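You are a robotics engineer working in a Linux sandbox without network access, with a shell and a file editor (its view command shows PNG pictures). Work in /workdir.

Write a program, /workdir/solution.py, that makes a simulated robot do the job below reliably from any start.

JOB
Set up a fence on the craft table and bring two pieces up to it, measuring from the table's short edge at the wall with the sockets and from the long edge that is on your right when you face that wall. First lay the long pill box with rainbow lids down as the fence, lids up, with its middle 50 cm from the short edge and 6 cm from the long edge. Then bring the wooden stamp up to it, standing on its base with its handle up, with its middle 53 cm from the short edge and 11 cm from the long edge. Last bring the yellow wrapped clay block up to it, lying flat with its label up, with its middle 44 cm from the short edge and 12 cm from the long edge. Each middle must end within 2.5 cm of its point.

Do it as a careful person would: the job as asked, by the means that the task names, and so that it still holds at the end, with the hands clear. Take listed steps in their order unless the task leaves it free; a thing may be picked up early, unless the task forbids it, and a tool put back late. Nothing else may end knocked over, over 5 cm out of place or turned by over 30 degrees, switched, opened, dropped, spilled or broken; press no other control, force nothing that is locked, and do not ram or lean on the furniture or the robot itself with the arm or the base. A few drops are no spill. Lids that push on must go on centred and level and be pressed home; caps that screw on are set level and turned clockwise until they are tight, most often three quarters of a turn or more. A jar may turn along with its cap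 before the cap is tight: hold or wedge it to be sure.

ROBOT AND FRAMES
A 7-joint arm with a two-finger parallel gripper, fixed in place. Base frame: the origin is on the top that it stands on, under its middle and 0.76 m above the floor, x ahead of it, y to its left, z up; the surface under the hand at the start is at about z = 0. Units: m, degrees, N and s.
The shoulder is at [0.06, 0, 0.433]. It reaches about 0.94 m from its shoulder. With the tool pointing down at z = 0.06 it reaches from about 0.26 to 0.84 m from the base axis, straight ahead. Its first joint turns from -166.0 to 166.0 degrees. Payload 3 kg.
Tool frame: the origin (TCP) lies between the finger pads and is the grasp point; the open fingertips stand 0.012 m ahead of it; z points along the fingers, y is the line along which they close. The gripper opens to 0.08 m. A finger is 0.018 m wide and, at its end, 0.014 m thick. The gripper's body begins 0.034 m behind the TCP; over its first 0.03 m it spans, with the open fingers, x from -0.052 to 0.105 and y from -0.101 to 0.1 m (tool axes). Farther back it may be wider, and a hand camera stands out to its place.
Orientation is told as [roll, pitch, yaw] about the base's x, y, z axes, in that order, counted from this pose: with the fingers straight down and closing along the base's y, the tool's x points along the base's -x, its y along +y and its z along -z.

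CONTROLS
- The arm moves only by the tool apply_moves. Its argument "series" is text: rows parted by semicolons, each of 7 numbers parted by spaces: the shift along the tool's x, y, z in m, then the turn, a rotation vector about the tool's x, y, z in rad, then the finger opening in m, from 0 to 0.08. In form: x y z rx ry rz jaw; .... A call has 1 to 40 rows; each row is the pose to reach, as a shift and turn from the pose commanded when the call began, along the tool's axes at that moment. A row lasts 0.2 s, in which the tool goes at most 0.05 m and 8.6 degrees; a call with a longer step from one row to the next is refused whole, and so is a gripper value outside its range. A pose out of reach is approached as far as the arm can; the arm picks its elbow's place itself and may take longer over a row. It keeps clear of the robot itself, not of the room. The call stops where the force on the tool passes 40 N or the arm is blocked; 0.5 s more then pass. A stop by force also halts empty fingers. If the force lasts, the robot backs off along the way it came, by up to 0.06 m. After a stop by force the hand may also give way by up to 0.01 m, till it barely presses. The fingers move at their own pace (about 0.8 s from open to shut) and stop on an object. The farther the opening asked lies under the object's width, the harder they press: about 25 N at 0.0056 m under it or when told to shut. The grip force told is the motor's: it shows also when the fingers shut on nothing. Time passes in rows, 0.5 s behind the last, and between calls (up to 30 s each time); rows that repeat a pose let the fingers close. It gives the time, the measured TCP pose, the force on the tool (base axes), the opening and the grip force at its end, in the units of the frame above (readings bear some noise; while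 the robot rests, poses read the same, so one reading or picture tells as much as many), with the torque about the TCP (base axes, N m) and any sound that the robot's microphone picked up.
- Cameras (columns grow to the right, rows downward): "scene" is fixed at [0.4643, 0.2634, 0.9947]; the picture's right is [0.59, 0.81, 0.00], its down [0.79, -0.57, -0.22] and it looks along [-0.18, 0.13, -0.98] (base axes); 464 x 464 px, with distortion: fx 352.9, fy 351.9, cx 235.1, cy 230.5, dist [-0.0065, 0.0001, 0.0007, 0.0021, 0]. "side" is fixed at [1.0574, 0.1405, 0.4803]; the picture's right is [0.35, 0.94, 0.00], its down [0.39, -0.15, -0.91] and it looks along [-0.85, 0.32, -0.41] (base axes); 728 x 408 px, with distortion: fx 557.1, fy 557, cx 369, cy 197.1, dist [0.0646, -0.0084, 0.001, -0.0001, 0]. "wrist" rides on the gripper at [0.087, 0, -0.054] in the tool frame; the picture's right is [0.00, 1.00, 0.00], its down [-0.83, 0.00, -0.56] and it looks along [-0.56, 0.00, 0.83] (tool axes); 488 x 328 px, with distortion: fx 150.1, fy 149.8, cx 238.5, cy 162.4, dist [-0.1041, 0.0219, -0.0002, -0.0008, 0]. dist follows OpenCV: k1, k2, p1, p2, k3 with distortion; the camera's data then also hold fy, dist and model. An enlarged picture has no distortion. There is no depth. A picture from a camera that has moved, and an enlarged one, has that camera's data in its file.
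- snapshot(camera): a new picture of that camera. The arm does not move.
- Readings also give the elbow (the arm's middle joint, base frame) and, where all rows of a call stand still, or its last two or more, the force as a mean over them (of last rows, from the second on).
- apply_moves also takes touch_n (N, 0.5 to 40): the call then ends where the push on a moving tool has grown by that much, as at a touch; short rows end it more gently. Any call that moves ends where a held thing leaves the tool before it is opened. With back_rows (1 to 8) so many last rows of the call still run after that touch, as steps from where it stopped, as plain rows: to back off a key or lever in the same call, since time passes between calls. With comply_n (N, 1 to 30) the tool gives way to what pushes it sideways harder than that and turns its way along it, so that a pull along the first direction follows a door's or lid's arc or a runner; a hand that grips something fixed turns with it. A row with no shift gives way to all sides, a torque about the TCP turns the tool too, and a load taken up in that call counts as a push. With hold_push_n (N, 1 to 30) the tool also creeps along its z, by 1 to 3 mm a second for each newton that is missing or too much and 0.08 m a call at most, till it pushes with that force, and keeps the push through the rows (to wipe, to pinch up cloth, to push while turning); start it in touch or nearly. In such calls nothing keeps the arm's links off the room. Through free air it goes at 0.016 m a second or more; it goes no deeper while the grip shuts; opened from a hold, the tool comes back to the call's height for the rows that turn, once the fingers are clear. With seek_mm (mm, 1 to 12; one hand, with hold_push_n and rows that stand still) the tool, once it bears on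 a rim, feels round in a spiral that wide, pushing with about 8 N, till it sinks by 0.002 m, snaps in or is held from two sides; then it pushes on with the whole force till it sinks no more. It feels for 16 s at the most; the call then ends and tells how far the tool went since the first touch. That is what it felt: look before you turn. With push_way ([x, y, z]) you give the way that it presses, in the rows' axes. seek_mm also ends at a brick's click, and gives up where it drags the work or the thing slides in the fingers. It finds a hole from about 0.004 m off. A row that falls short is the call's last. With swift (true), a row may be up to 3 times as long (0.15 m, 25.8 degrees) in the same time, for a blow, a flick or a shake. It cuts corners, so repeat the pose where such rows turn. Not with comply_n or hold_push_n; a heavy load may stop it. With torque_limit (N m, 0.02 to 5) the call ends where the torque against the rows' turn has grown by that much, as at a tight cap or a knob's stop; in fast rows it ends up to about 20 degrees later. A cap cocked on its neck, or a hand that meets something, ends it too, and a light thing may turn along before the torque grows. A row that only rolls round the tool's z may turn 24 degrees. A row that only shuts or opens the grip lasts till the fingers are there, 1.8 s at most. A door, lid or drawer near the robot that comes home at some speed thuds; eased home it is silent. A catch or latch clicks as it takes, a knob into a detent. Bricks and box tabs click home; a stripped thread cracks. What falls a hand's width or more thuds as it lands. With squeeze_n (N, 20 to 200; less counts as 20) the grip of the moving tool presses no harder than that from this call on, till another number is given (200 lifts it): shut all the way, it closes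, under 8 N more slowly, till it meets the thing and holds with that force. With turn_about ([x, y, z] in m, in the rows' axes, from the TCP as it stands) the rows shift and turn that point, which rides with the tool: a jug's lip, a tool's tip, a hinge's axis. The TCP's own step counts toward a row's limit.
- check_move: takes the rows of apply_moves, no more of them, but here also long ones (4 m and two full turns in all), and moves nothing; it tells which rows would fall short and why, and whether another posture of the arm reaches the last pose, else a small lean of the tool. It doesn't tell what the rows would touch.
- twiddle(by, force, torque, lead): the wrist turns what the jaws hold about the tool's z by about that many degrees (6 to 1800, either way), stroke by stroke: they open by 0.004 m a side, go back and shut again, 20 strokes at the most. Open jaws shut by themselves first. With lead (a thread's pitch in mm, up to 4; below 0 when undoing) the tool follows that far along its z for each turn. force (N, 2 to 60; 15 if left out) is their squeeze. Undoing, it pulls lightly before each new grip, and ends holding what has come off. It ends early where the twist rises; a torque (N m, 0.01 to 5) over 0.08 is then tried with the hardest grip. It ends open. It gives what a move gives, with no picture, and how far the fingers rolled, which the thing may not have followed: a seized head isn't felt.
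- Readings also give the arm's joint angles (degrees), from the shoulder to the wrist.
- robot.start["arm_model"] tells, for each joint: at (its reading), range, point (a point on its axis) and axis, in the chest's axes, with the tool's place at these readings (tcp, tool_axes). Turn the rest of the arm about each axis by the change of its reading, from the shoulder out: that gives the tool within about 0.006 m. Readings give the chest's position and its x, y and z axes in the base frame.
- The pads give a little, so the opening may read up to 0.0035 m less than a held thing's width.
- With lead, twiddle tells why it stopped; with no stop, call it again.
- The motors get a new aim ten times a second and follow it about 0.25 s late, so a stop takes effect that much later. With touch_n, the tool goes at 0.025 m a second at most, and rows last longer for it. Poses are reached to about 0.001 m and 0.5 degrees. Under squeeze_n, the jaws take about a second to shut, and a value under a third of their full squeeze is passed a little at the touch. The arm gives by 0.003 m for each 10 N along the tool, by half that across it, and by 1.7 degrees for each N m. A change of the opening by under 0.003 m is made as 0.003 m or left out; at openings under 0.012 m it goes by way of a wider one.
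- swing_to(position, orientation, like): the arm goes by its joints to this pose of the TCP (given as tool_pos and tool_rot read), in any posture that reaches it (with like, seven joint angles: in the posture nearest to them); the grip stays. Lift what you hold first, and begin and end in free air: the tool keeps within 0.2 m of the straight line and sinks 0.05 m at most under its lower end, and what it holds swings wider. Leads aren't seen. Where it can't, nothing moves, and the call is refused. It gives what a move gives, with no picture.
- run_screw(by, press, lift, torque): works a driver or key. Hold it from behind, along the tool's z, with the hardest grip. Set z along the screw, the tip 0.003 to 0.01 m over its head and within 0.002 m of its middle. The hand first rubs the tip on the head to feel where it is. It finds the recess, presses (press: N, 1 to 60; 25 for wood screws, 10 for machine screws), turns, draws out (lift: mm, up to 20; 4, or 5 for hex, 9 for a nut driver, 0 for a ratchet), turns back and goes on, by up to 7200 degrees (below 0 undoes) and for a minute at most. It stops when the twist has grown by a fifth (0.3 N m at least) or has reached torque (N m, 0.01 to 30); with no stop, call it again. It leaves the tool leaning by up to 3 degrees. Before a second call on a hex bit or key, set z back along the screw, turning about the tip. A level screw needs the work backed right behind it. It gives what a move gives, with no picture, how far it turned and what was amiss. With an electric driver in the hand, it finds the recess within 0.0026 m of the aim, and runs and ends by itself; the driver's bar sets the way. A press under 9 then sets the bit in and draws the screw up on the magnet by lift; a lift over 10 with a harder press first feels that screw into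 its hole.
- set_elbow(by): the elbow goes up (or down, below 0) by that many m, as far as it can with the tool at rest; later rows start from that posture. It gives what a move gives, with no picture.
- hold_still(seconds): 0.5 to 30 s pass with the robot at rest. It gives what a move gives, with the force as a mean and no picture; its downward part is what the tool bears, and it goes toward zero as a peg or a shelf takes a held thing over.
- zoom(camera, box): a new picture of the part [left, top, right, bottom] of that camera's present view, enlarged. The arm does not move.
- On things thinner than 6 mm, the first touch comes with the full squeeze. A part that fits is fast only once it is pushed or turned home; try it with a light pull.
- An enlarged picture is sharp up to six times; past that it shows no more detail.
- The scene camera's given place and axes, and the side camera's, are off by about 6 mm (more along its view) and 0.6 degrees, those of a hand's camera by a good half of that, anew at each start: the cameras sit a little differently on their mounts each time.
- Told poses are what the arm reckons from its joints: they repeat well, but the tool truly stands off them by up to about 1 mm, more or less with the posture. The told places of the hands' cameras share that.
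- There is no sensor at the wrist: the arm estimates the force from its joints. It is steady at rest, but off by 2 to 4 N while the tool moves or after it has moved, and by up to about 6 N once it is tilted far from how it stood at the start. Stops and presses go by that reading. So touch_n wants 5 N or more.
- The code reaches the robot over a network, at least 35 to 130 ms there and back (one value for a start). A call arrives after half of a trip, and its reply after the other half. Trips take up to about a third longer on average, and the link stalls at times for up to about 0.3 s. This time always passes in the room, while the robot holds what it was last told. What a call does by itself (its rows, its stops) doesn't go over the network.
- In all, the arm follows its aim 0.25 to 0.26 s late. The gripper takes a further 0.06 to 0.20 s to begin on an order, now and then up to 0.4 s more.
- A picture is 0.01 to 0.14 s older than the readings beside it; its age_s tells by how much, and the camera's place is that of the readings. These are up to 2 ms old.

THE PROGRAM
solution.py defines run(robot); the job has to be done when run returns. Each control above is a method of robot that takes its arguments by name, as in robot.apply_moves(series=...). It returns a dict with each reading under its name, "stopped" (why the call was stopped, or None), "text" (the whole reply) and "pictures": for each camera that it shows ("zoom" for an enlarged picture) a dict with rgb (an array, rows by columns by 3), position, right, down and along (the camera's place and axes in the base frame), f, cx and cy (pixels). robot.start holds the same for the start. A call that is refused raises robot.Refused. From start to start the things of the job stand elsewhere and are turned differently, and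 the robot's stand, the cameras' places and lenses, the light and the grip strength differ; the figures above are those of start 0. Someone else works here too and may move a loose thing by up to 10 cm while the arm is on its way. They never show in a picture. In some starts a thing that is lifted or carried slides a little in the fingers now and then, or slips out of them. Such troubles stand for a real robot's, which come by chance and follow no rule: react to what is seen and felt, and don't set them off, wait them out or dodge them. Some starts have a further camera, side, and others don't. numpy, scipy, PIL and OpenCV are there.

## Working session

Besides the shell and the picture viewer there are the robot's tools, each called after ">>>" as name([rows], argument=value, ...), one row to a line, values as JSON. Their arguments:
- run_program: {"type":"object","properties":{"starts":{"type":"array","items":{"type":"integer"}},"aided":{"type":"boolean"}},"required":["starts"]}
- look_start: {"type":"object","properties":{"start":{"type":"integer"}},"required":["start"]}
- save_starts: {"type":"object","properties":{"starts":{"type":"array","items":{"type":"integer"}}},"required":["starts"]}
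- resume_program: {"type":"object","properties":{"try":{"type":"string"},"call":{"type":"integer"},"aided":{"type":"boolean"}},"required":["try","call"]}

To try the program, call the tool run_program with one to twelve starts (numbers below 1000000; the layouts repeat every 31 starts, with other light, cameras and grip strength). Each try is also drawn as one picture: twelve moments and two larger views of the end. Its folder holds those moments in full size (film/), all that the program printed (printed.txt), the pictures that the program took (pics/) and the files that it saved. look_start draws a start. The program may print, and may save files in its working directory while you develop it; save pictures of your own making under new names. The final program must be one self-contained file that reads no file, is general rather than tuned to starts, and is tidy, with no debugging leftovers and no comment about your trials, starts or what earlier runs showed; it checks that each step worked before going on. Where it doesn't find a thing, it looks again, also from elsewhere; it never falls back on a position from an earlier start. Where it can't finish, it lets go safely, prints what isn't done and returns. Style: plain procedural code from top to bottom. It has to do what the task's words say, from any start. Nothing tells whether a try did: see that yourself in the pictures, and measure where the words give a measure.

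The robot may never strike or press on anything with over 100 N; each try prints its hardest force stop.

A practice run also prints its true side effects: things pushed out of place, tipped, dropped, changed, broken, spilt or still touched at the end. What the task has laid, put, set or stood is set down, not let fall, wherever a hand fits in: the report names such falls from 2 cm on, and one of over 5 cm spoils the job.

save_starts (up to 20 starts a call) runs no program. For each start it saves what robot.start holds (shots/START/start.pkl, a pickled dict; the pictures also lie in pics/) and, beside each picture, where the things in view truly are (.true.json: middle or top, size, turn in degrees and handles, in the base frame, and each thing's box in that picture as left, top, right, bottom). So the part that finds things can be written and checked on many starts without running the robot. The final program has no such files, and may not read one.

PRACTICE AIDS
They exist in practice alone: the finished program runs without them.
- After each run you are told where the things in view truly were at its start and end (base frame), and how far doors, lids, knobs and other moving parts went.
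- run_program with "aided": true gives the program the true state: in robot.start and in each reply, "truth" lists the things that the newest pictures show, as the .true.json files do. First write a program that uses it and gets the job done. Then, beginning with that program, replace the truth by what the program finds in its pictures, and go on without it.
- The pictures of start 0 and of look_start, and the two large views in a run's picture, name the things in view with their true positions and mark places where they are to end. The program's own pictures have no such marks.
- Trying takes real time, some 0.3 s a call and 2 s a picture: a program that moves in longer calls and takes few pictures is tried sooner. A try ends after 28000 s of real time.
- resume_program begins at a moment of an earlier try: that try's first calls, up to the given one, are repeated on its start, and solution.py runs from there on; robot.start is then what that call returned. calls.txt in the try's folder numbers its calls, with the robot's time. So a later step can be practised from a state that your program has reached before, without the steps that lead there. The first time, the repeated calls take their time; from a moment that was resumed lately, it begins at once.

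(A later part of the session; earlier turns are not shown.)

>>> run_program(starts=[20,21,22,23,24,25,26,27,28,29,30])

```text
start 20: the program ran to its end; ended at 157 s after 97 calls; force stops 0; side effects: none; picture: runs/031_start20/film.png
truly, at the start (base frame, m): pill box middle [0.272, 0.046, 0.011], turned 45.0 degrees; craft table top [0.042, 0.311, 0.0], turned 45.0 degrees; rubber stamp middle [0.354, 0.434, 0.039], turned 135.0 degrees; wrapped clay block middle [0.35, 0.224, 0.008], turned 171.0 degrees; sunday lid middle [0.328, 0.1, 0.024], turned to -0.0 degrees (shut 0.0, open 125.0); saturday lid middle [0.31, 0.082, 0.024], turned to -0.0 degrees (shut 0.0, open 125.0); friday lid middle [0.291, 0.064, 0.024], turned to -0.0 degrees (shut 0.0, open 125.0); thursday lid middle [0.273, 0.045, 0.024], turned to -0.0 degrees (shut 0.0, open 125.0); wednesday lid middle [0.255, 0.027, 0.024], turned to -0.0 degrees (shut 0.0, open 125.0); tuesday lid middle [0.236, 0.008, 0.024], turned to -0.0 degrees (shut 0.0, open 125.0); monday lid middle [0.218, -0.01, 0.024], turned to -0.0 degrees (shut 0.0, open 125.0)
truly, at the end (base frame, m): pill box middle [0.507, 0.336, 0.011], turned 45.0 degrees; craft table top [0.042, 0.311, 0.0], turned 45.0 degrees; rubber stamp middle [0.447, 0.35, 0.039], turned 45.0 degrees; wrapped clay block middle [0.503, 0.426, 0.008], turned -150.0 degrees; tuesday lid middle [0.471, 0.298, 0.024], turned to -0.0 degrees (shut 0.0, open 125.0); wednesday lid middle [0.49, 0.316, 0.024], turned to -0.0 degrees (shut 0.0, open 125.0); monday lid middle [0.453, 0.279, 0.024], turned to -0.0 degrees (shut 0.0, open 125.0); thursday lid middle [0.508, 0.335, 0.024], turned to -0.0 degrees (shut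 0.0, open 125.0); friday lid middle [0.526, 0.353, 0.024], turned to -0.0 degrees (shut 0.0, open 125.0); saturday lid middle [0.545, 0.372, 0.024], turned to -0.0 degrees (shut 0.0, open 125.0); sunday lid middle [0.563, 0.39, 0.024], turned to -0.0 degrees (shut 0.0, open 125.0); glass eye middle [0.286, 0.516, 0.006], turned 85.0 degrees; glass eye middle [0.25, 0.486, 0.006], turned 45.0 degrees; glass eye middle [0.229, 0.494, 0.006], turned 125.0 degrees; glass eye middle [0.264, 0.536, 0.006], turned 165.0 degrees; finished eye tray middle [0.237, 0.527, 0.005], turned 45.0 degrees
truly, parts that move: sunday lid turns from 0 (shut) to 125 (open) degrees: -0 at the start, -0 to -0 on the way, -0 at the end; saturday lid turns from 0 (shut) to 125 (open) degrees: -0 at the start, -0 to -0 on the way, -0 at the end; friday lid turns from 0 (shut) to 125 (open) degrees: -0 at the start, -0 to -0 on the way, -0 at the end; thursday lid turns from 0 (shut) to 125 (open) degrees: -0 at the start, -0 to -0 on the way, -0 at the end; wednesday lid turns from 0 (shut) to 125 (open) degrees: -0 at the start, -0 to -0 on the way, -0 at the end; tuesday lid turns from 0 (shut) to 125 (open) degrees: -0 at the start, -0 to -0 on the way, -0 at the end; monday lid turns from 0 (shut) to 125 (open) degrees: -0 at the start, -0 to -0 on the way, -0 at the end; mixer switch turns from -12 (shut) to 12 (open) degrees: -12 at the start, -12 to -12 on the way, -12 at the end
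The pill box is 0.1 cm from its point.
The stamp is 0.4 cm from its point.
The yellow clay block is 0.5 cm from its point.

start 21: the program ran to its end; ended at 164 s after 114 calls; force stops 0; side effects: none; picture: runs/031_start21/film.png
truly, at the start (base frame, m): pill box middle [0.25, 0.16, 0.011], turned 45.0 degrees; craft table top [0.007, 0.276, 0.0], turned 45.0 degrees; rubber stamp middle [0.216, 0.289, 0.039], turned 135.0 degrees; wrapped clay block middle [0.543, 0.484, 0.008], turned 12.0 degrees; sunday lid middle [0.305, 0.215, 0.024], turned to -0.0 degrees (shut 0.0, open 125.0); saturday lid middle [0.287, 0.197, 0.024], turned to -0.0 degrees (shut 0.0, open 125.0); friday lid middle [0.269, 0.178, 0.024], turned to -0.0 degrees (shut 0.0, open 125.0); thursday lid middle [0.25, 0.16, 0.024], turned to -0.0 degrees (shut 0.0, open 125.0); wednesday lid middle [0.232, 0.141, 0.024], turned to -0.0 degrees (shut 0.0, open 125.0); tuesday lid middle [0.214, 0.123, 0.024], turned to -0.0 degrees (shut 0.0, open 125.0); monday lid middle [0.195, 0.105, 0.024], turned to -0.0 degrees (shut 0.0, open 125.0)
truly, at the end (base frame, m): pill box middle [0.472, 0.297, 0.011], turned 45.0 degrees; craft table top [0.007, 0.276, 0.0], turned 45.0 degrees; rubber stamp middle [0.412, 0.32, 0.039], turned -136.0 degrees; wrapped clay block middle [0.469, 0.392, 0.008], turned 30.0 degrees; tuesday lid middle [0.436, 0.259, 0.024], turned to -0.0 degrees (shut 0.0, open 125.0); wednesday lid middle [0.454, 0.278, 0.024], turned to -0.0 degrees (shut 0.0, open 125.0); monday lid middle [0.417, 0.241, 0.024], turned to -0.0 degrees (shut 0.0, open 125.0); thursday lid middle [0.472, 0.296, 0.024], turned to -0.0 degrees (shut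 0.0, open 125.0); friday lid middle [0.491, 0.315, 0.024], turned to -0.0 degrees (shut 0.0, open 125.0); saturday lid middle [0.509, 0.333, 0.024], turned to -0.0 degrees (shut 0.0, open 125.0); sunday lid middle [0.527, 0.352, 0.024], turned to -0.0 degrees (shut 0.0, open 125.0); glass eye middle [0.251, 0.48, 0.006], turned 85.0 degrees; glass eye middle [0.214, 0.45, 0.006], turned 45.0 degrees; glass eye middle [0.194, 0.458, 0.006], turned 125.0 degrees; glass eye middle [0.228, 0.5, 0.006], turned 165.0 degrees; finished eye tray middle [0.202, 0.491, 0.005], turned 45.0 degrees
truly, parts that move: sunday lid turns from 0 (shut) to 125 (open) degrees: -0 at the start, -0 to -0 on the way, -0 at the end; saturday lid turns from 0 (shut) to 125 (open) degrees: -0 at the start, -0 to -0 on the way, -0 at the end; friday lid turns from 0 (shut) to 125 (open) degrees: -0 at the start, -0 to 3.2 on the way, -0 at the end; thursday lid turns from 0 (shut) to 125 (open) degrees: -0 at the start, -0 to 0.8 on the way, -0 at the end; wednesday lid turns from 0 (shut) to 125 (open) degrees: -0 at the start, -0 to -0 on the way, -0 at the end; tuesday lid turns from 0 (shut) to 125 (open) degrees: -0 at the start, -0 to -0 on the way, -0 at the end; monday lid turns from 0 (shut) to 125 (open) degrees: -0 at the start, -0 to -0 on the way, -0 at the end; mixer switch turns from -12 (shut) to 12 (open) degrees: -12 at the start, -12 to -12 on the way, -12 at the end
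The yellow clay block is not under the fingers.
The yellow clay block is no longer where it was.
The pill box is 0.6 cm from its point.
The stamp is 0.5 cm from its point.
The yellow clay block is 0.5 cm from its point.

start 22: the program ran to its end; ended at 159 s after 108 calls; force stops 0; side effects: none; picture: runs/031_start22/film.png
truly, at the start (base frame, m): pill box middle [0.317, 0.308, 0.011], turned 45.0 degrees; craft table top [-0.064, 0.276, 0.0], turned 45.0 degrees; rubber stamp middle [0.48, 0.442, 0.039], turned 135.0 degrees; wrapped clay block middle [0.313, 0.58, 0.008], turned -22.0 degrees; glass eye middle [0.18, 0.48, 0.006], turned 85.0 degrees; glass eye middle [0.144, 0.45, 0.006], turned 45.0 degrees; glass eye middle [0.158, 0.5, 0.006], turned 165.0 degrees; glass eye middle [0.123, 0.458, 0.006], turned 125.0 degrees; finished eye tray middle [0.131, 0.491, 0.005], turned 45.0 degrees; glass eye middle [0.131, 0.508, 0.006], turned -115.0 degrees; glass eye middle [0.106, 0.491, 0.006], turned -155.0 degrees; glass eye middle [0.095, 0.511, 0.006], turned -75.0 degrees; dial middle [0.191, 0.629, 0.048], turned to 0.0 degrees (shut 0.0, open 355.0); glass eye middle [0.111, 0.535, 0.006], turned -35.0 degrees; thursday lid middle [0.318, 0.308, 0.024], turned to -0.0 degrees (shut 0.0, open 125.0); friday lid middle [0.336, 0.326, 0.024], turned to -0.0 degrees (shut 0.0, open 125.0)
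truly, at the end (base frame, m): pill box middle [0.403, 0.3, 0.011], turned 45.0 degrees; craft table top [-0.064, 0.276, 0.0], turned 45.0 degrees; rubber stamp middle [0.341, 0.314, 0.039], turned 44.0 degrees; wrapped clay block middle [0.402, 0.386, 0.008], turned -60.0 degrees; tuesday lid middle [0.367, 0.262, 0.024], turned to -0.0 degrees (shut 0.0, open 125.0); wednesday lid middle [0.385, 0.281, 0.024], turned to -0.0 degrees (shut 0.0, open 125.0); monday lid middle [0.349, 0.244, 0.024], turned to -0.0 degrees (shut 0.0, open 125.0); thursday lid middle [0.404, 0.299, 0.024], turned to -0.0 degrees (shut 0.0, open 125.0); friday lid middle [0.422, 0.318, 0.024], turned to -0.0 degrees (shut 0.0, open 125.0); saturday lid middle [0.441, 0.336, 0.024], turned to -0.0 degrees (shut 0.0, open 125.0); sunday lid middle [0.459, 0.354, 0.024], turned to -0.0 degrees (shut 0.0, open 125.0); glass eye middle [0.18, 0.48, 0.006], turned 85.0 degrees; glass eye middle [0.144, 0.45, 0.006], turned 45.0 degrees; glass eye middle [0.123, 0.458, 0.006], turned 125.0 degrees; glass eye middle [0.158, 0.5, 0.006], turned 165.0 degrees; finished eye tray middle [0.131, 0.491, 0.005], turned 45.0 degrees
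truly, parts that move: dial turns from 0 (shut) to 355 (open) degrees: 0 at the start, 0 to 0 on the way, 0 at the end; thursday lid turns from 0 (shut) to 125 (open) degrees: -0 at the start, -0 to -0 on the way, -0 at the end; friday lid turns from 0 (shut) to 125 (open) degrees: -0 at the start, -0 to -0 on the way, -0 at the end; saturday lid turns from 0 (shut) to 125 (open) degrees: -0 at the start, -0 to -0 on the way, -0 at the end; sunday lid turns from 0 (shut) to 125 (open) degrees: -0 at the start, -0 to -0 on the way, -0 at the end; wednesday lid turns from 0 (shut) to 125 (open) degrees: -0 at the start, -0 to -0 on the way, -0 at the end; tuesday lid turns from 0 (shut) to 125 (open) degrees: -0 at the start, -0 to -0 on the way, -0 at the end; monday lid turns from 0 (shut) to 125 (open) degrees: -0 at the start, -0 to -0 on the way, -0 at the end
The pill box is 0.2 cm from its point.
The stamp is 0.6 cm from its point.
The yellow clay block is 0.1 cm from its point.

start 23: the program ran to its end; ended at 147 s after 94 calls; force stops 0; side effects: none; picture: runs/031_start23/film.png
truly, at the start (base frame, m): pill box middle [0.315, 0.401, 0.011], turned 45.0 degrees; craft table top [0.007, 0.346, 0.0], turned 45.0 degrees; rubber stamp middle [0.088, 0.533, 0.039], turned 135.0 degrees; wrapped clay block middle [0.405, 0.559, 0.008], turned 104.0 degrees; wednesday lid middle [0.297, 0.382, 0.024], turned to -0.0 degrees (shut 0.0, open 125.0); thursday lid middle [0.315, 0.4, 0.024], turned to -0.0 degrees (shut 0.0, open 125.0); tuesday lid middle [0.279, 0.363, 0.024], turned to -0.0 degrees (shut 0.0, open 125.0); friday lid middle [0.334, 0.419, 0.024], turned to -0.0 degrees (shut 0.0, open 125.0); monday lid middle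 [0.26, 0.345, 0.024], turned to -0.0 degrees (shut 0.0, open 125.0); saturday lid middle [0.352, 0.437, 0.024], turned to -0.0 degrees (shut 0.0, open 125.0); sunday lid middle [0.37, 0.455, 0.024], turned to -0.0 degrees (shut 0.0, open 125.0); glass eye middle [0.214, 0.521, 0.006], turned 45.0 degrees; glass eye middle [0.25, 0.551, 0.006], turned 85.0 degrees; glass eye middle [0.194, 0.529, 0.006], turned 125.0 degrees; glass eye middle [0.228, 0.571, 0.006], turned 165.0 degrees; wrapped clay block middle [0.094, 0.401, 0.008], turned 45.0 degrees
truly, at the end (base frame, m): pill box middle [0.474, 0.37, 0.011], turned 45.0 degrees; craft table top [0.007, 0.346, 0.0], turned 45.0 degrees; rubber stamp middle [0.413, 0.386, 0.039], turned 46.0 degrees; wrapped clay block middle [0.468, 0.461, 0.008], turned 120.0 degrees; tuesday lid middle [0.438, 0.333, 0.024], turned to -0.0 degrees (shut 0.0, open 125.0); wednesday lid middle [0.456, 0.351, 0.024], turned to -0.0 degrees (shut 0.0, open 125.0); monday lid middle [0.419, 0.314, 0.024], turned to -0.0 degrees (shut 0.0, open 125.0); thursday lid middle [0.474, 0.37, 0.024], turned to -0.0 degrees (shut 0.0, open 125.0); friday lid middle [0.493, 0.388, 0.024], turned to -0.0 degrees (shut 0.0, open 125.0); saturday lid middle [0.511, 0.407, 0.024], turned to -0.0 degrees (shut 0.0, open 125.0); sunday lid middle [0.529, 0.425, 0.024], turned to -0.0 degrees (shut 0.0, open 125.0); glass eye middle [0.25, 0.551, 0.006], turned 85.0 degrees; glass eye middle [0.214, 0.521, 0.006], turned 45.0 degrees; glass eye middle [0.194, 0.529, 0.006], turned 125.0 degrees; glass eye middle [0.228, 0.571, 0.006], turned 165.0 degrees; finished eye tray middle [0.202, 0.562, 0.005], turned 45.0 degrees
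truly, parts that move: wednesday lid turns from 0 (shut) to 125 (open) degrees: -0 at the start, -0 to -0 on the way, -0 at the end; thursday lid turns from 0 (shut) to 125 (open) degrees: -0 at the start, -0 to -0 on the way, -0 at the end; tuesday lid turns from 0 (shut) to 125 (open) degrees: -0 at the start, -0 to -0 on the way, -0 at the end; friday lid turns from 0 (shut) to 125 (open) degrees: -0 at the start, -0 to -0 on the way, -0 at the end; monday lid turns from 0 (shut) to 125 (open) degrees: -0 at the start, -0 to -0 on the way, -0 at the end; saturday lid turns from 0 (shut) to 125 (open) degrees: -0 at the start, -0 to -0 on the way, -0 at the end; sunday lid turns from 0 (shut) to 125 (open) degrees: -0 at the start, -0 to -0 on the way, -0 at the end; mixer switch turns from -12 (shut) to 12 (open) degrees: -12 at the start, -12 to -12 on the way, -12 at the end
The pill box is 0.4 cm from its point.
The stamp is 0.3 cm from its point.
The yellow clay block is 0.4 cm from its point.

start 24: the program ran to its end; ended at 175 s after 113 calls; force stops 0; side effects: none; picture: runs/031_start24/film.png
truly, at the start (base frame, m): pill box middle [0.262, 0.253, 0.011], turned 45.0 degrees; craft table top [-0.028, 0.311, 0.0], turned 45.0 degrees; rubber stamp middle [0.076, 0.471, 0.039], turned 135.0 degrees; wrapped clay block middle [0.388, 0.529, 0.008], turned 10.0 degrees; sunday lid middle [0.318, 0.308, 0.024], turned to -0.0 degrees (shut 0.0, open 125.0); saturday lid middle [0.299, 0.289, 0.024], turned to -0.0 degrees (shut 0.0, open 125.0); friday lid middle [0.281, 0.271, 0.024], turned to -0.0 degrees (shut 0.0, open 125.0); thursday lid middle [0.262, 0.252, 0.024], turned to -0.0 degrees (shut 0.0, open 125.0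); glass eye middle [0.179, 0.486, 0.006], turned 45.0 degrees; wednesday lid middle [0.244, 0.234, 0.024], turned to -0.0 degrees (shut 0.0, open 125.0); glass eye middle [0.158, 0.494, 0.006], turned 125.0 degrees; glass eye middle [0.215, 0.516, 0.006], turned 85.0 degrees; tuesday lid middle [0.226, 0.216, 0.024], turned to -0.0 degrees (shut 0.0, open 125.0); glass eye middle [0.193, 0.536, 0.006], turned 165.0 degrees; finished eye tray middle [0.166, 0.527, 0.005], turned 45.0 degrees; monday lid middle [0.207, 0.197, 0.024], turned to -0.0 degrees (shut 0.0, open 125.0)
truly, at the end (base frame, m): pill box middle [0.439, 0.334, 0.011], turned 45.0 degrees; craft table top [-0.028, 0.311, 0.0], turned 45.0 degrees; rubber stamp middle [0.375, 0.349, 0.039], turned -135.0 degrees; wrapped clay block middle [0.432, 0.425, 0.008], turned 30.0 degrees; tuesday lid middle [0.403, 0.297, 0.024], turned to -0.0 degrees (shut 0.0, open 125.0); wednesday lid middle [0.421, 0.315, 0.024], turned to -0.0 degrees (shut 0.0, open 125.0); monday lid middle [0.384, 0.278, 0.024], turned to -0.0 degrees (shut 0.0, open 125.0); thursday lid middle [0.439, 0.333, 0.024], turned to -0.0 degrees (shut 0.0, open 125.0); friday lid middle [0.458, 0.352, 0.024], turned to -0.0 degrees (shut 0.0, open 125.0); saturday lid middle [0.476, 0.37, 0.024], turned to -0.0 degrees (shut 0.0, open 125.0); sunday lid middle [0.495, 0.389, 0.024], turned to -0.0 degrees (shut 0.0, open 125.0); glass eye middle [0.215, 0.516, 0.006], turned 85.0 degrees; glass eye middle [0.179, 0.486, 0.006], turned 45.0 degrees; glass eye middle [0.158, 0.494, 0.006], turned 125.0 degrees; glass eye middle [0.193, 0.536, 0.006], turned 165.0 degrees; finished eye tray middle [0.166, 0.527, 0.005], turned 45.0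 degrees
truly, parts that move: sunday lid turns from 0 (shut) to 125 (open) degrees: -0 at the start, -0 to -0 on the way, -0 at the end; saturday lid turns from 0 (shut) to 125 (open) degrees: -0 at the start, -0 to -0 on the way, -0 at the end; friday lid turns from 0 (shut) to 125 (open) degrees: -0 at the start, -0 to -0 on the way, -0 at the end; thursday lid turns from 0 (shut) to 125 (open) degrees: -0 at the start, -0 to 1.3 on the way, -0 at the end; wednesday lid turns from 0 (shut) to 125 (open) degrees: -0 at the start, -0 to -0 on the way, -0 at the end; tuesday lid turns from 0 (shut) to 125 (open) degrees: -0 at the start, -0 to -0 on the way, -0 at the end; monday lid turns from 0 (shut) to 125 (open) degrees: -0 at the start, -0 to -0 on the way, -0 at the end; dial turns from 0 (shut) to 355 (open) degrees: 0 at the start, 0 to 0 on the way, 0 at the end
The stamp did not stay in the fingers all the way.
The pill box is 0.4 cm from its point.
The stamp is 0.4 cm from its point.
The yellow clay block is 0.4 cm from its point.

start 25: the program ran to its end; ended at 140 s after 92 calls; force stops 0; side effects: none; picture: runs/031_start25/film.png
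truly, at the start (base frame, m): pill box middle [0.319, 0.112, 0.011], turned 45.0 degrees; craft table top [0.042, 0.24, 0.0], turned 45.0 degrees; rubber stamp middle [0.359, 0.522, 0.039], turned 135.0 degrees; wrapped clay block middle [0.419, 0.473, 0.008], turned 32.0 degrees; sunday lid middle [0.375, 0.167, 0.024], turned to -0.0 degrees (shut 0.0, open 125.0); saturday lid middle [0.356, 0.148, 0.024], turned to -0.0 degrees (shut 0.0, open 125.0); friday lid middle [0.338, 0.13, 0.024], turned to -0.0 degrees (shut 0.0, open 125.0); thursday lid middle [0.32, 0.112, 0.024], turned to -0.0 degrees (shut 0.0, open 125.0); wednesday lid middle [0.301, 0.093, 0.024], turned to -0.0 degrees (shut 0.0, open 125.0); tuesday lid middle [0.283, 0.075, 0.024], turned to -0.0 degrees (shut 0.0, open 125.0); monday lid middle [0.264, 0.057, 0.024], turned to -0.0 degrees (shut 0.0, open 125.0); glass eye middle [0.286, 0.445, 0.006], turned 85.0 degrees; glass eye middle [0.25, 0.415, 0.006], turned 45.0 degrees; glass eye middle [0.264, 0.465, 0.006], turned 165.0 degrees; glass eye middle [0.229, 0.423, 0.006], turned 125.0 degrees; finished eye tray middle [0.237, 0.456, 0.005], turned 45.0 degrees
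truly, at the end (base frame, m): pill box middle [0.508, 0.264, 0.011], turned 45.0 degrees; craft table top [0.042, 0.24, 0.0], turned 45.0 degrees; rubber stamp middle [0.449, 0.282, 0.039], turned -129.0 degrees; wrapped clay block middle [0.503, 0.355, 0.008], turned 30.0 degrees; tuesday lid middle [0.472, 0.227, 0.024], turned to -0.0 degrees (shut 0.0, open 125.0); wednesday lid middle [0.49, 0.245, 0.024], turned to -0.0 degrees (shut 0.0, open 125.0); monday lid middle [0.454, 0.208, 0.024], turned to -0.0 degrees (shut 0.0, open 125.0); thursday lid middle [0.509, 0.263, 0.024], turned to -0.0 degrees (shut 0.0, open 125.0); friday lid middle [0.527, 0.282, 0.024], turned to -0.0 degrees (shut 0.0, open 125.0); saturday lid middle [0.546, 0.3, 0.024], turned to -0.0 degrees (shut 0.0, open 125.0); sunday lid middle [0.564, 0.318, 0.024], turned to -0.0 degrees (shut 0.0, open 125.0); glass eye middle [0.286, 0.445, 0.006], turned 85.0 degrees; glass eye middle [0.25, 0.415, 0.006], turned 45.0 degrees; glass eye middle [0.229, 0.423, 0.006], turned 125.0 degrees; glass eye middle [0.264, 0.465, 0.006], turned 165.0 degrees; finished eye tray middle [0.237, 0.456, 0.005], turned 45.0 degrees
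truly, parts that move: sunday lid turns from 0 (shut) to 125 (open) degrees: -0 at the start, -0 to -0 on the way, -0 at the end; saturday lid turns from 0 (shut) to 125 (open) degrees: -0 at the start, -0 to -0 on the way, -0 at the end; friday lid turns from 0 (shut) to 125 (open) degrees: -0 at the start, -0 to -0 on the way, -0 at the end; thursday lid turns from 0 (shut) to 125 (open) degrees: -0 at the start, -0 to -0 on the way, -0 at the end; wednesday lid turns from 0 (shut) to 125 (open) degrees: -0 at the start, -0 to -0 on the way, -0 at the end; tuesday lid turns from 0 (shut) to 125 (open) degrees: -0 at the start, -0 to -0 on the way, -0 at the end; monday lid turns from 0 (shut) to 125 (open) degrees: -0 at the start, -0 to -0 on the way, -0 at the end; mixer switch turns from -12 (shut) to 12 (open) degrees: -12 at the start, -12 to -12 on the way, -12 at the end
The pill box is 0.3 cm from its point.
The stamp is 0.1 cm from its point.
The yellow clay block is 0.5 cm from its point.

start 26: the program ran to its end; ended at 148 s after 94 calls; force stops 0; side effects: none; picture: runs/031_start26/film.png
truly, at the start (base frame, m): pill box middle [0.281, 0.028, 0.011], turned 0.0 degrees; craft table top [0.35, 0.24, 0.0], turned 0.0 degrees; rubber stamp middle [0.515, -0.096, 0.039], turned 90.0 degrees; wrapped clay block middle [0.832, 0.185, 0.008], turned -62.0 degrees; glass eye middle [0.62, 0.217, 0.006], turned 0.0 degrees; glass eye middle [0.611, 0.237, 0.006], turned 80.0 degrees; glass eye middle [0.667, 0.212, 0.006], turned 40.0 degrees; sunday lid middle [0.359, 0.027, 0.024], turned to -0.0 degrees (shut 0.0, open 125.0); wrapped clay block middle [0.383, 0.18, 0.008], turned 0.0 degrees; glass eye middle [0.665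, 0.243, 0.006], turned 120.0 degrees; finished eye tray middle [0.64, 0.255, 0.005], turned 0.0 degrees; glass eye middle [0.622, 0.272, 0.006], turned 160.0 degrees; saturday lid middle [0.333, 0.027, 0.024], turned to -0.0 degrees (shut 0.0, open 125.0); glass eye middle [0.652, 0.267, 0.006], turned -160.0 degrees; glass eye middle [0.628, 0.294, 0.006], turned -120.0 degrees; friday lid middle [0.307, 0.027, 0.024], turned to -0.0 degrees (shut 0.0, open 125.0)
truly, at the end (base frame, m): pill box middle [0.698, -0.074, 0.011], turned 0.0 degrees; craft table top [0.35, 0.24, 0.0], turned 0.0 degrees; rubber stamp middle [0.665, -0.02, 0.039], turned 178.0 degrees; wrapped clay block middle [0.759, -0.01, 0.008], turned -180.0 degrees; tuesday lid middle [0.646, -0.074, 0.024], turned to -0.0 degrees (shut 0.0, open 125.0); wednesday lid middle [0.672, -0.074, 0.024], turned to -0.0 degrees (shut 0.0, open 125.0); monday lid middle [0.62, -0.074, 0.024], turned to -0.0 degrees (shut 0.0, open 125.0); thursday lid middle [0.698, -0.075, 0.024], turned to -0.0 degrees (shut 0.0, open 125.0); friday lid middle [0.724, -0.075, 0.024], turned to 0.0 degrees (shut 0.0, open 125.0); saturday lid middle [0.75, -0.075, 0.024], turned to -0.0 degrees (shut 0.0, open 125.0); sunday lid middle [0.776, -0.075, 0.024], turned to -0.0 degrees (shut 0.0, open 125.0); glass eye middle [0.667, 0.212, 0.006], turned 40.0 degrees; glass eye middle [0.62, 0.217, 0.006], turned 0.0 degrees; glass eye middle [0.611, 0.237, 0.006], turned 80.0 degrees; glass eye middle [0.665, 0.243, 0.006], turned 120.0 degrees; finished eye tray middle [0.64, 0.255, 0.005], turned 0.0 degrees
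truly, parts that move: sunday lid turns from 0 (shut) to 125 (open) degrees: -0 at the start, -0 to -0 on the way, -0 at the end; saturday lid turns from 0 (shut) to 125 (open) degrees: -0 at the start, -0 to -0 on the way, -0 at the end; friday lid turns from 0 (shut) to 125 (open) degrees: -0 at the start, -0 to -0 on the way, 0 at the end; thursday lid turns from 0 (shut) to 125 (open) degrees: -0 at the start, -0 to -0 on the way, -0 at the end; wednesday lid turns from 0 (shut) to 125 (open) degrees: -0 at the start, -0 to -0 on the way, -0 at the end; tuesday lid turns from 0 (shut) to 125 (open) degrees: -0 at the start, -0 to -0 on the way, -0 at the end; monday lid turns from 0 (shut) to 125 (open) degrees: -0 at the start, -0 to -0 on the way, -0 at the end; mixer switch turns from -12 (shut) to 12 (open) degrees: -12 at the start, -12 to -12 on the way, -12 at the end
The pill box is 0.3 cm from its point.
The stamp is 0.5 cm from its point.
The yellow clay block is 0.1 cm from its point.

start 27: the program ran to its end; ended at 172 s after 109 calls; force stops 0; side effects: none; picture: runs/031_start27/film.png
truly, at the start (base frame, m): pill box middle [0.237, 0.095, 0.011], turned 45.0 degrees; craft table top [0.007, 0.276, 0.0], turned 45.0 degrees; rubber stamp middle [0.095, 0.356, 0.039], turned 135.0 degrees; wrapped clay block middle [0.504, 0.511, 0.008], turned 156.0 degrees; glass eye middle [0.25, 0.48, 0.006], turned 85.0 degrees; glass eye middle [0.214, 0.45, 0.006], turned 45.0 degrees; glass eye middle [0.228, 0.5, 0.006], turned 165.0 degrees; glass eye middle [0.194, 0.458, 0.006], turned 125.0 degrees; finished eye tray middle [0.202, 0.491, 0.005], turned 45.0 degrees; glass eye middle [0.202, 0.508, 0.006], turned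 -115.0 degrees; glass eye middle [0.176, 0.491, 0.006], turned -155.0 degrees; sunday lid middle [0.293, 0.15, 0.024], turned to -0.0 degrees (shut 0.0, open 125.0); dial middle [0.262, 0.629, 0.048], turned to 0.0 degrees (shut 0.0, open 355.0); glass eye middle [0.181, 0.535, 0.006], turned -35.0 degrees; saturday lid middle [0.274, 0.132, 0.024], turned to -0.0 degrees (shut 0.0, open 125.0); kitchen timer middle [0.262, 0.629, 0.017], turned 45.0 degrees
truly, at the end (base frame, m): pill box middle [0.47, 0.299, 0.011], turned 45.0 degrees; craft table top [0.007, 0.276, 0.0], turned 45.0 degrees; rubber stamp middle [0.41, 0.313, 0.039], turned 46.0 degrees; wrapped clay block middle [0.465, 0.389, 0.008], turned 120.0 degrees; tuesday lid middle [0.435, 0.261, 0.024], turned to -0.0 degrees (shut 0.0, open 125.0); wednesday lid middle [0.453, 0.28, 0.024], turned to -0.0 degrees (shut 0.0, open 125.0); monday lid middle [0.416, 0.243, 0.024], turned to -0.0 degrees (shut 0.0, open 125.0); thursday lid middle [0.471, 0.298, 0.024], turned to -0.0 degrees (shut 0.0, open 125.0); friday lid middle [0.489, 0.317, 0.024], turned to -0.0 degrees (shut 0.0, open 125.0); saturday lid middle [0.507, 0.336, 0.024], turned to -0.0 degrees (shut 0.0, open 125.0); sunday lid middle [0.526, 0.354, 0.024], turned to -0.0 degrees (shut 0.0, open 125.0); glass eye middle [0.25, 0.48, 0.006], turned 85.0 degrees; glass eye middle [0.214, 0.45, 0.006], turned 45.0 degrees; glass eye middle [0.194, 0.458, 0.006], turned 125.0 degrees; glass eye middle [0.228, 0.5, 0.006], turned 165.0 degrees; finished eye tray middle [0.202, 0.491, 0.005], turned 45.0 degrees
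truly, parts that move: sunday lid turns from 0 (shut) to 125 (open) degrees: -0 at the start, -0 to -0 on the way, -0 at the end; dial turns from 0 (shut) to 355 (open) degrees: 0 at the start, 0 to 0 on the way, 0 at the end; saturday lid turns from 0 (shut) to 125 (open) degrees: -0 at the start, -0 to -0 on the way, -0 at the end; friday lid turns from 0 (shut) to 125 (open) degrees: -0 at the start, -0 to -0 on the way, -0 at the end; thursday lid turns from 0 (shut) to 125 (open) degrees: -0 at the start, -0 to -0 on the way, -0 at the end; wednesday lid turns from 0 (shut) to 125 (open) degrees: -0 at the start, -0 to -0 on the way, -0 at the end; mixer switch turns from -12 (shut) to 12 (open) degrees: -12 at the start, -12 to -12 on the way, -12 at the end; mixer cup slides from 0 (shut) to 4 (open) mm: -0 at the start, -0 to -0 on the way, -0 at the end
The yellow clay block did not stay in the fingers all the way.
The pill box is 0.2 cm from its point.
The stamp is 0.3 cm from its point.
The yellow clay block is 0.3 cm from its point.

start 28: the program ran to its end; ended at 153 s after 96 calls; force stops 0; side effects: none; picture: runs/031_start28/film.png
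truly, at the start (base frame, m): pill box middle [0.441, 0.225, 0.011], turned 45.0 degrees; craft table top [0.042, 0.24, 0.0], turned 45.0 degrees; rubber stamp middle [0.613, 0.371, 0.039], turned 135.0 degrees; wrapped clay block middle [0.682, 0.531, 0.008], turned 136.0 degrees; tuesday lid middle [0.405, 0.187, 0.024], turned to -0.0 degrees (shut 0.0, open 125.0); monday lid middle [0.387, 0.169, 0.024], turned to -0.0 degrees (shut 0.0, open 125.0); wednesday lid middle [0.424, 0.206, 0.024], turned to -0.0 degrees (shut 0.0, open 125.0); thursday lid middle [0.442, 0.224, 0.024], turned to -0.0 degrees (shut 0.0, open 125.0); friday lid middle [0.46, 0.242, 0.024], turned to -0.0 degrees (shut 0.0, open 125.0); saturday lid middle [0.479, 0.261, 0.024], turned to -0.0 degrees (shut 0.0, open 125.0); sunday lid middle [0.497, 0.279, 0.024], turned to -0.0 degrees (shut 0.0, open 125.0); wrapped clay block middle [0.194, 0.307, 0.008], turned 45.0 degrees
truly, at the end (base frame, m): pill box middle [0.507, 0.263, 0.011], turned 45.0 degrees; craft table top [0.042, 0.24, 0.0], turned 45.0 degrees; rubber stamp middle [0.456, 0.289, 0.039], turned 65.0 degrees; wrapped clay block middle [0.765, 0.542, 0.008], turned 135.0 degrees; sunday lid middle [0.563, 0.318, 0.024], turned to -0.0 degrees (shut 0.0, open 125.0); bead jar middle [0.771, 0.573, 0.331], turned 45.0 degrees; saturday lid middle [0.544, 0.299, 0.024], turned to -0.0 degrees (shut 0.0, open 125.0); friday lid middle [0.526, 0.281, 0.024], turned to -0.0 degrees (shut 0.0, open 125.0); wrapped clay block middle [0.67, 0.652, 0.308], turned -41.0 degrees; thursday lid middle [0.508, 0.262, 0.024], turned to -0.0 degrees (shut 0.0, open 125.0); mixer switch middle [0.535, 0.62, 0.021], turned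 to -12.0 degrees (shut -12.0, open 12.0); wednesday lid middle [0.489, 0.244, 0.024], turned to -0.0 degrees (shut 0.0, open 125.0); tuesday lid middle [0.471, 0.226, 0.024], turned to -0.0 degrees (shut 0.0, open 125.0); mixer cup middle [0.492, 0.668, 0.063], slid to -0.0 (shut 0.0, open 0.004); monday lid middle [0.453, 0.207, 0.024], turned to -0.0 degrees (shut 0.0, open 125.0); polish mixer middle [0.501, 0.659, 0.027], turned 45.0 degrees
truly, parts that move: tuesday lid turns from 0 (shut) to 125 (open) degrees: -0 at the start, -0 to -0 on the way, -0 at the end; monday lid turns from 0 (shut) to 125 (open) degrees: -0 at the start, -0 to -0 on the way, -0 at the end; wednesday lid turns from 0 (shut) to 125 (open) degrees: -0 at the start, -0 to -0 on the way, -0 at the end; thursday lid turns from 0 (shut) to 125 (open) degrees: -0 at the start, -0 to -0 on the way, -0 at the end; friday lid turns from 0 (shut) to 125 (open) degrees: -0 at the start, -0 to -0 on the way, -0 at the end; saturday lid turns from 0 (shut) to 125 (open) degrees: -0 at the start, -0 to -0 on the way, -0 at the end; sunday lid turns from 0 (shut) to 125 (open) degrees: -0 at the start, -0 to -0 on the way, -0 at the end; mixer switch turns from -12 (shut) to 12 (open) degrees: -12 at the start, -12 to -12 on the way, -12 at the end
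The stamp did not stay in the fingers all the way.
The yellow clay block is not under the fingers.
The yellow clay block is no longer where it was.
Stopped: no safe way was found to move the yellow clay block.
The pill box is 0.3 cm from its point.
The stamp is 1.2 cm from its point.
Not done: the yellow clay block is not in its place.

start 29: the program ran to its end; ended at 141 s after 93 calls; force stops 0; side effects: none; picture: runs/031_start29/film.png
truly, at the start (base frame, m): pill box middle [0.406, -0.133, 0.011], turned 0.0 degrees; craft table top [0.2, 0.14, 0.0], turned 0.0 degrees; rubber stamp middle [0.699, -0.177, 0.039], turned 90.0 degrees; wrapped clay block middle [0.913, -0.04, 0.008], turned -78.0 degrees; friday lid middle [0.432, -0.134, 0.024], turned to -0.0 degrees (shut 0.0, open 125.0); saturday lid middle [0.458, -0.134, 0.024], turned to -0.0 degrees (shut 0.0, open 125.0); thursday lid middle [0.406, -0.134, 0.024], turned to -0.0 degrees (shut 0.0, open 125.0); sunday lid middle [0.484, -0.134, 0.024], turned to -0.0 degrees (shut 0.0, open 125.0); wednesday lid middle [0.38, -0.134, 0.024], turned to -0.0 degrees (shut 0.0, open 125.0); tuesday lid middle [0.354, -0.134, 0.024], turned to -0.0 degrees (shut 0.0, open 125.0); monday lid middle [0.328, -0.134, 0.024], turned to -0.0 degrees (shut 0.0, open 125.0); wrapped clay block middle [0.355, 0.08, 0.008], turned 0.0 degrees; glass eye middle [0.47, 0.117, 0.006], turned 0.0 degrees; glass eye middle [0.517, 0.112, 0.006], turned 40.0 degrees; glass eye middle [0.461, 0.137, 0.006], turned 80.0 degrees; glass eye middle [0.515, 0.143, 0.006], turned 120.0 degrees
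truly, at the end (base frame, m): pill box middle [0.544, -0.174, 0.011], turned 0.0 degrees; craft table top [0.2, 0.14, 0.0], turned 0.0 degrees; rubber stamp middle [0.512, -0.12, 0.039], turned 180.0 degrees; wrapped clay block middle [0.605, -0.111, 0.008], turned 180.0 degrees; tuesday lid middle [0.492, -0.175, 0.024], turned to -0.0 degrees (shut 0.0, open 125.0); wednesday lid middle [0.518, -0.175, 0.024], turned to -0.0 degrees (shut 0.0, open 125.0); monday lid middle [0.466, -0.175, 0.024], turned to -0.0 degrees (shut 0.0, open 125.0); thursday lid middle [0.544, -0.175, 0.024], turned to -0.0 degrees (shut 0.0, open 125.0); friday lid middle [0.57, -0.175, 0.024], turned to -0.0 degrees (shut 0.0, open 125.0); saturday lid middle [0.596, -0.175, 0.024], turned to -0.0 degrees (shut 0.0, open 125.0); sunday lid middle [0.622, -0.175, 0.024], turned to -0.0 degrees (shut 0.0, open 125.0); glass eye middle [0.517, 0.112, 0.006], turned 40.0 degrees; glass eye middle [0.47, 0.117, 0.006], turned 0.0 degrees; wrapped clay block middle [0.355, 0.08, 0.008], turned 0.0 degrees; glass eye middle [0.461, 0.137, 0.006], turned 80.0 degrees; glass eye middle [0.515, 0.143, 0.006], turned 120.0 degrees
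truly, parts that move: friday lid turns from 0 (shut) to 125 (open) degrees: -0 at the start, -0 to -0 on the way, -0 at the end; saturday lid turns from 0 (shut) to 125 (open) degrees: -0 at the start, -0 to -0 on the way, -0 at the end; thursday lid turns from 0 (shut) to 125 (open) degrees: -0 at the start, -0 to -0 on the way, -0 at the end; sunday lid turns from 0 (shut) to 125 (open) degrees: -0 at the start, -0 to -0 on the way, -0 at the end; wednesday lid turns from 0 (shut) to 125 (open) degrees: -0 at the start, -0 to -0 on the way, -0 at the end; tuesday lid turns from 0 (shut) to 125 (open) degrees: -0 at the start, -0 to -0 on the way, -0 at the end; monday lid turns from 0 (shut) to 125 (open) degrees: -0 at the start, -0 to -0 on the way, -0 at the end; mixer switch turns from -12 (shut) to 12 (open) degrees: -12 at the start, -12 to -12 on the way, -12 at the end
The pill box is 0.4 cm from its point.
The stamp is 0.5 cm from its point.
The yellow clay block is 0.1 cm from its point.

start 30: the program ran to its end; ended at 146 s after 94 calls; force stops 0; side effects: none; picture: runs/031_start30/film.png
truly, at the start (base frame, m): pill box middle [0.29, 0.221, 0.011], turned 45.0 degrees; craft table top [0.007, 0.276, 0.0], turned 45.0 degrees; rubber stamp middle [0.218, 0.585, 0.039], turned 135.0 degrees; wrapped clay block middle [0.525, 0.455, 0.008], turned 89.0 degrees; sunday lid middle [0.346, 0.275, 0.024], turned to -0.0 degrees (shut 0.0, open 125.0); saturday lid middle [0.327, 0.257, 0.024], turned to -0.0 degrees (shut 0.0, open 125.0); friday lid middle [0.309, 0.238, 0.024], turned to -0.0 degrees (shut 0.0, open 125.0); thursday lid middle [0.291, 0.22, 0.024], turned to -0.0 degrees (shut 0.0, open 125.0);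 wednesday lid middle [0.272, 0.201, 0.024], turned to -0.0 degrees (shut 0.0, open 125.0); tuesday lid middle [0.254, 0.183, 0.024], turned to -0.0 degrees (shut 0.0, open 125.0); monday lid middle [0.235, 0.165, 0.024], turned to -0.0 degrees (shut 0.0, open 125.0)
truly, at the end (base frame, m): pill box middle [0.472, 0.299, 0.011], turned 46.0 degrees; craft table top [0.007, 0.276, 0.0], turned 45.0 degrees; rubber stamp middle [0.412, 0.313, 0.039], turned 46.0 degrees; wrapped clay block middle [0.468, 0.389, 0.008], turned 120.0 degrees; tuesday lid middle [0.436, 0.261, 0.024], turned to -0.0 degrees (shut 0.0, open 125.0); wednesday lid middle [0.454, 0.28, 0.024], turned to -0.0 degrees (shut 0.0, open 125.0); monday lid middle [0.418, 0.242, 0.024], turned to -0.0 degrees (shut 0.0, open 125.0); thursday lid middle [0.472, 0.298, 0.024], turned to -0.0 degrees (shut 0.0, open 125.0); friday lid middle [0.491, 0.317, 0.024], turned to -0.0 degrees (shut 0.0, open 125.0); saturday lid middle [0.509, 0.335, 0.024], turned to -0.0 degrees (shut 0.0, open 125.0); sunday lid middle [0.527, 0.354, 0.024], turned to -0.0 degrees (shut 0.0, open 125.0); glass eye middle [0.251, 0.48, 0.006], turned 85.0 degrees; glass eye middle [0.214, 0.45, 0.006], turned 45.0 degrees; glass eye middle [0.194, 0.458, 0.006], turned 125.0 degrees; glass eye middle [0.228, 0.5, 0.006], turned 165.0 degrees; finished eye tray middle [0.202, 0.491, 0.005], turned 45.0 degrees
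truly, parts that move: sunday lid turns from 0 (shut) to 125 (open) degrees: -0 at the start, -0 to -0 on the way, -0 at the end; saturday lid turns from 0 (shut) to 125 (open) degrees: -0 at the start, -0 to -0 on the way, -0 at the end; friday lid turns from 0 (shut) to 125 (open) degrees: -0 at the start, -0 to -0 on the way, -0 at the end; thursday lid turns from 0 (shut) to 125 (open) degrees: -0 at the start, -0 to -0 on the way, -0 at the end; wednesday lid turns from 0 (shut) to 125 (open) degrees: -0 at the start, -0 to -0 on the way, -0 at the end; tuesday lid turns from 0 (shut) to 125 (open) degrees: -0 at the start, -0 to -0 on the way, -0 at the end; monday lid turns from 0 (shut) to 125 (open) degrees: -0 at the start, -0 to -0 on the way, -0 at the end; mixer switch turns from -12 (shut) to 12 (open) degrees: -12 at the start, -12 to -12 on the way, -12 at the end
The pill box is 0.2 cm from its point.
The stamp is 0.2 cm from its point.
The yellow clay block is 0.4 cm from its point.
```

```bash
cd /workdir && md5sum solution.py && cat > measure31.py <<'E'
import numpy as np
R={20:((0.042,0.311,45),(0.507,0.336),(0.447,0.35),(0.503,0.426)),
21:((0.007,0.276,45),(0.472,0.297),(0.412,0.32),(0.469,0.392)),
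22:((-0.064,0.276,45),(0.403,0.3),(0.341,0.314),(0.402,0.386)),
23:((0.007,0.346,45),(0.474,0.37),(0.413,0.386),(0.468,0.461)),
24:((-0.028,0.311,45),(0.439,0.334),(0.375,0.349),(0.432,0.425)),
25:((0.042,0.24,45),(0.508,0.264),(0.449,0.282),(0.503,0.355)),
26:((0.35,0.24,0),(0.698,-0.074),(0.665,-0.02),(0.759,-0.01)),
27:((0.007,0.276,45),(0.47,0.299),(0.41,0.313),(0.465,0.389)),
28:((0.042,0.24,45),(0.507,0.263),(0.456,0.289),(0.765,0.542)),
29:((0.2,0.14,0),(0.544,-0.174),(0.512,-0.12),(0.605,-0.111)),
30:((0.007,0.276,45),(0.472,0.299),(0.412,0.313),(0.468,0.389))}
G=[(0.5,0.06),(0.53,0.11),(0.44,0.12)]
h=lambda a:np.array([np.cos(a),np.sin(a)])
for s,(t,*ps) in R.items():
    a=np.radians(t[2]); c=np.array(t[:2])+0.85*h(a)-0.37*h(a+np.pi/2)
    out=[]
    for p,g in zip(ps,G):
        d=np.array(p)-c; u,v=-d@h(a),d@h(a+np.pi/2)
        out.append("(%.3f,%.3f) %3.0f mm"%(u,v,1000*np.hypot(u-g[0],v-g[1])))
    print(s,*out)
E
python measure31.py; ls runs/031_start28 runs/031_start28/pics | head -80; tail -30 runs/031_start28/calls.txt | cut -c1-200
```

```text
6e9e8a6d3fa44ed0142dee4677f5d412  solution.py
20 (0.504,0.059)   4 mm (0.536,0.111)   6 mm (0.443,0.125)   6 mm
21 (0.506,0.056)   7 mm (0.533,0.115)   5 mm (0.441,0.125)   5 mm
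22 (0.503,0.057)   4 mm (0.537,0.110)   7 mm (0.443,0.118)   3 mm
23 (0.503,0.057)   4 mm (0.535,0.111)   5 mm (0.443,0.125)   6 mm
24 (0.504,0.056)   5 mm (0.538,0.112)   8 mm (0.444,0.125)   7 mm
25 (0.504,0.057)   4 mm (0.533,0.112)   3 mm (0.443,0.125)   6 mm
26 (0.502,0.056)   4 mm (0.535,0.110)   5 mm (0.441,0.120)   1 mm
27 (0.506,0.059)   6 mm (0.539,0.111)   9 mm (0.446,0.126)   9 mm
28 (0.505,0.057)   6 mm (0.523,0.112)   8 mm (0.125,0.072) 318 mm
29 (0.506,0.056)   7 mm (0.538,0.110)   8 mm (0.445,0.119)   5 mm
30 (0.505,0.057)   6 mm (0.537,0.110)   7 mm (0.444,0.124)   6 mm
runs/031_start28:
calls.txt
film
film.png
pics
printed.txt
solution.py

runs/031_start28/pics:
000_scene.json
000_scene.png
000_side.json
000_side.png
000_wrist.json
000_wrist.png
001_scene.json
001_scene.png
002_zoom.json
002_zoom.png
005_zoom.json
005_zoom.png
008_zoom.json
008_zoom.png
012_zoom.json
012_zoom.png
015_zoom.json
015_zoom.png
019_zoom.json
019_zoom.png
022_zoom.json
022_zoom.png
026_zoom.json
026_zoom.png
029_zoom.json
029_zoom.png
033_zoom.json
033_zoom.png
036_zoom.json
036_zoom.png
043_zoom.json
043_zoom.png
046_zoom.json
046_zoom.png
049_zoom.json
049_zoom.png
062_zoom.json
062_zoom.png
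069_zoom.json
069_zoom.png
072_zoom.json
072_zoom.png
074_zoom.json
074_zoom.png
084_zoom.json
084_zoom.png
092_zoom.json
092_zoom.png
094_zoom.json
094_zoom.png
099_zoom.json
099_zoom.png
105_zoom.json
105_zoom.png
108_zoom.json
108_zoom.png
112_zoom.json
112_zoom.png
115_zoom.json
115_zoom.png
67 96.4 s hold_still
68 98.2 s apply_moves
69 99.8 s apply_moves
70 101.2 s apply_moves
71 101.2 s zoom
72 106.1 s check_move
73 106.2 s check_move
74 107.3 s apply_moves
75 107.5 s check_move
76 113.3 s apply_moves
77 113.4 s zoom
78 118.3 s apply_moves
79 118.4 s zoom
80 119.4 s apply_moves
81 121.0 s apply_moves
82 122.4 s apply_moves
83 122.5 s zoom
84 126.7 s check_move
85 132.3 s apply_moves
86 137.9 s apply_moves
87 137.9 s zoom
88 139.5 s check_move
89 142.5 s apply_moves
90 142.6 s zoom
91 144.4 s check_move
92 147.3 s apply_moves
93 147.4 s zoom
94 149.3 s check_move
95 152.7 s apply_moves
96 152.8 s zoom
```

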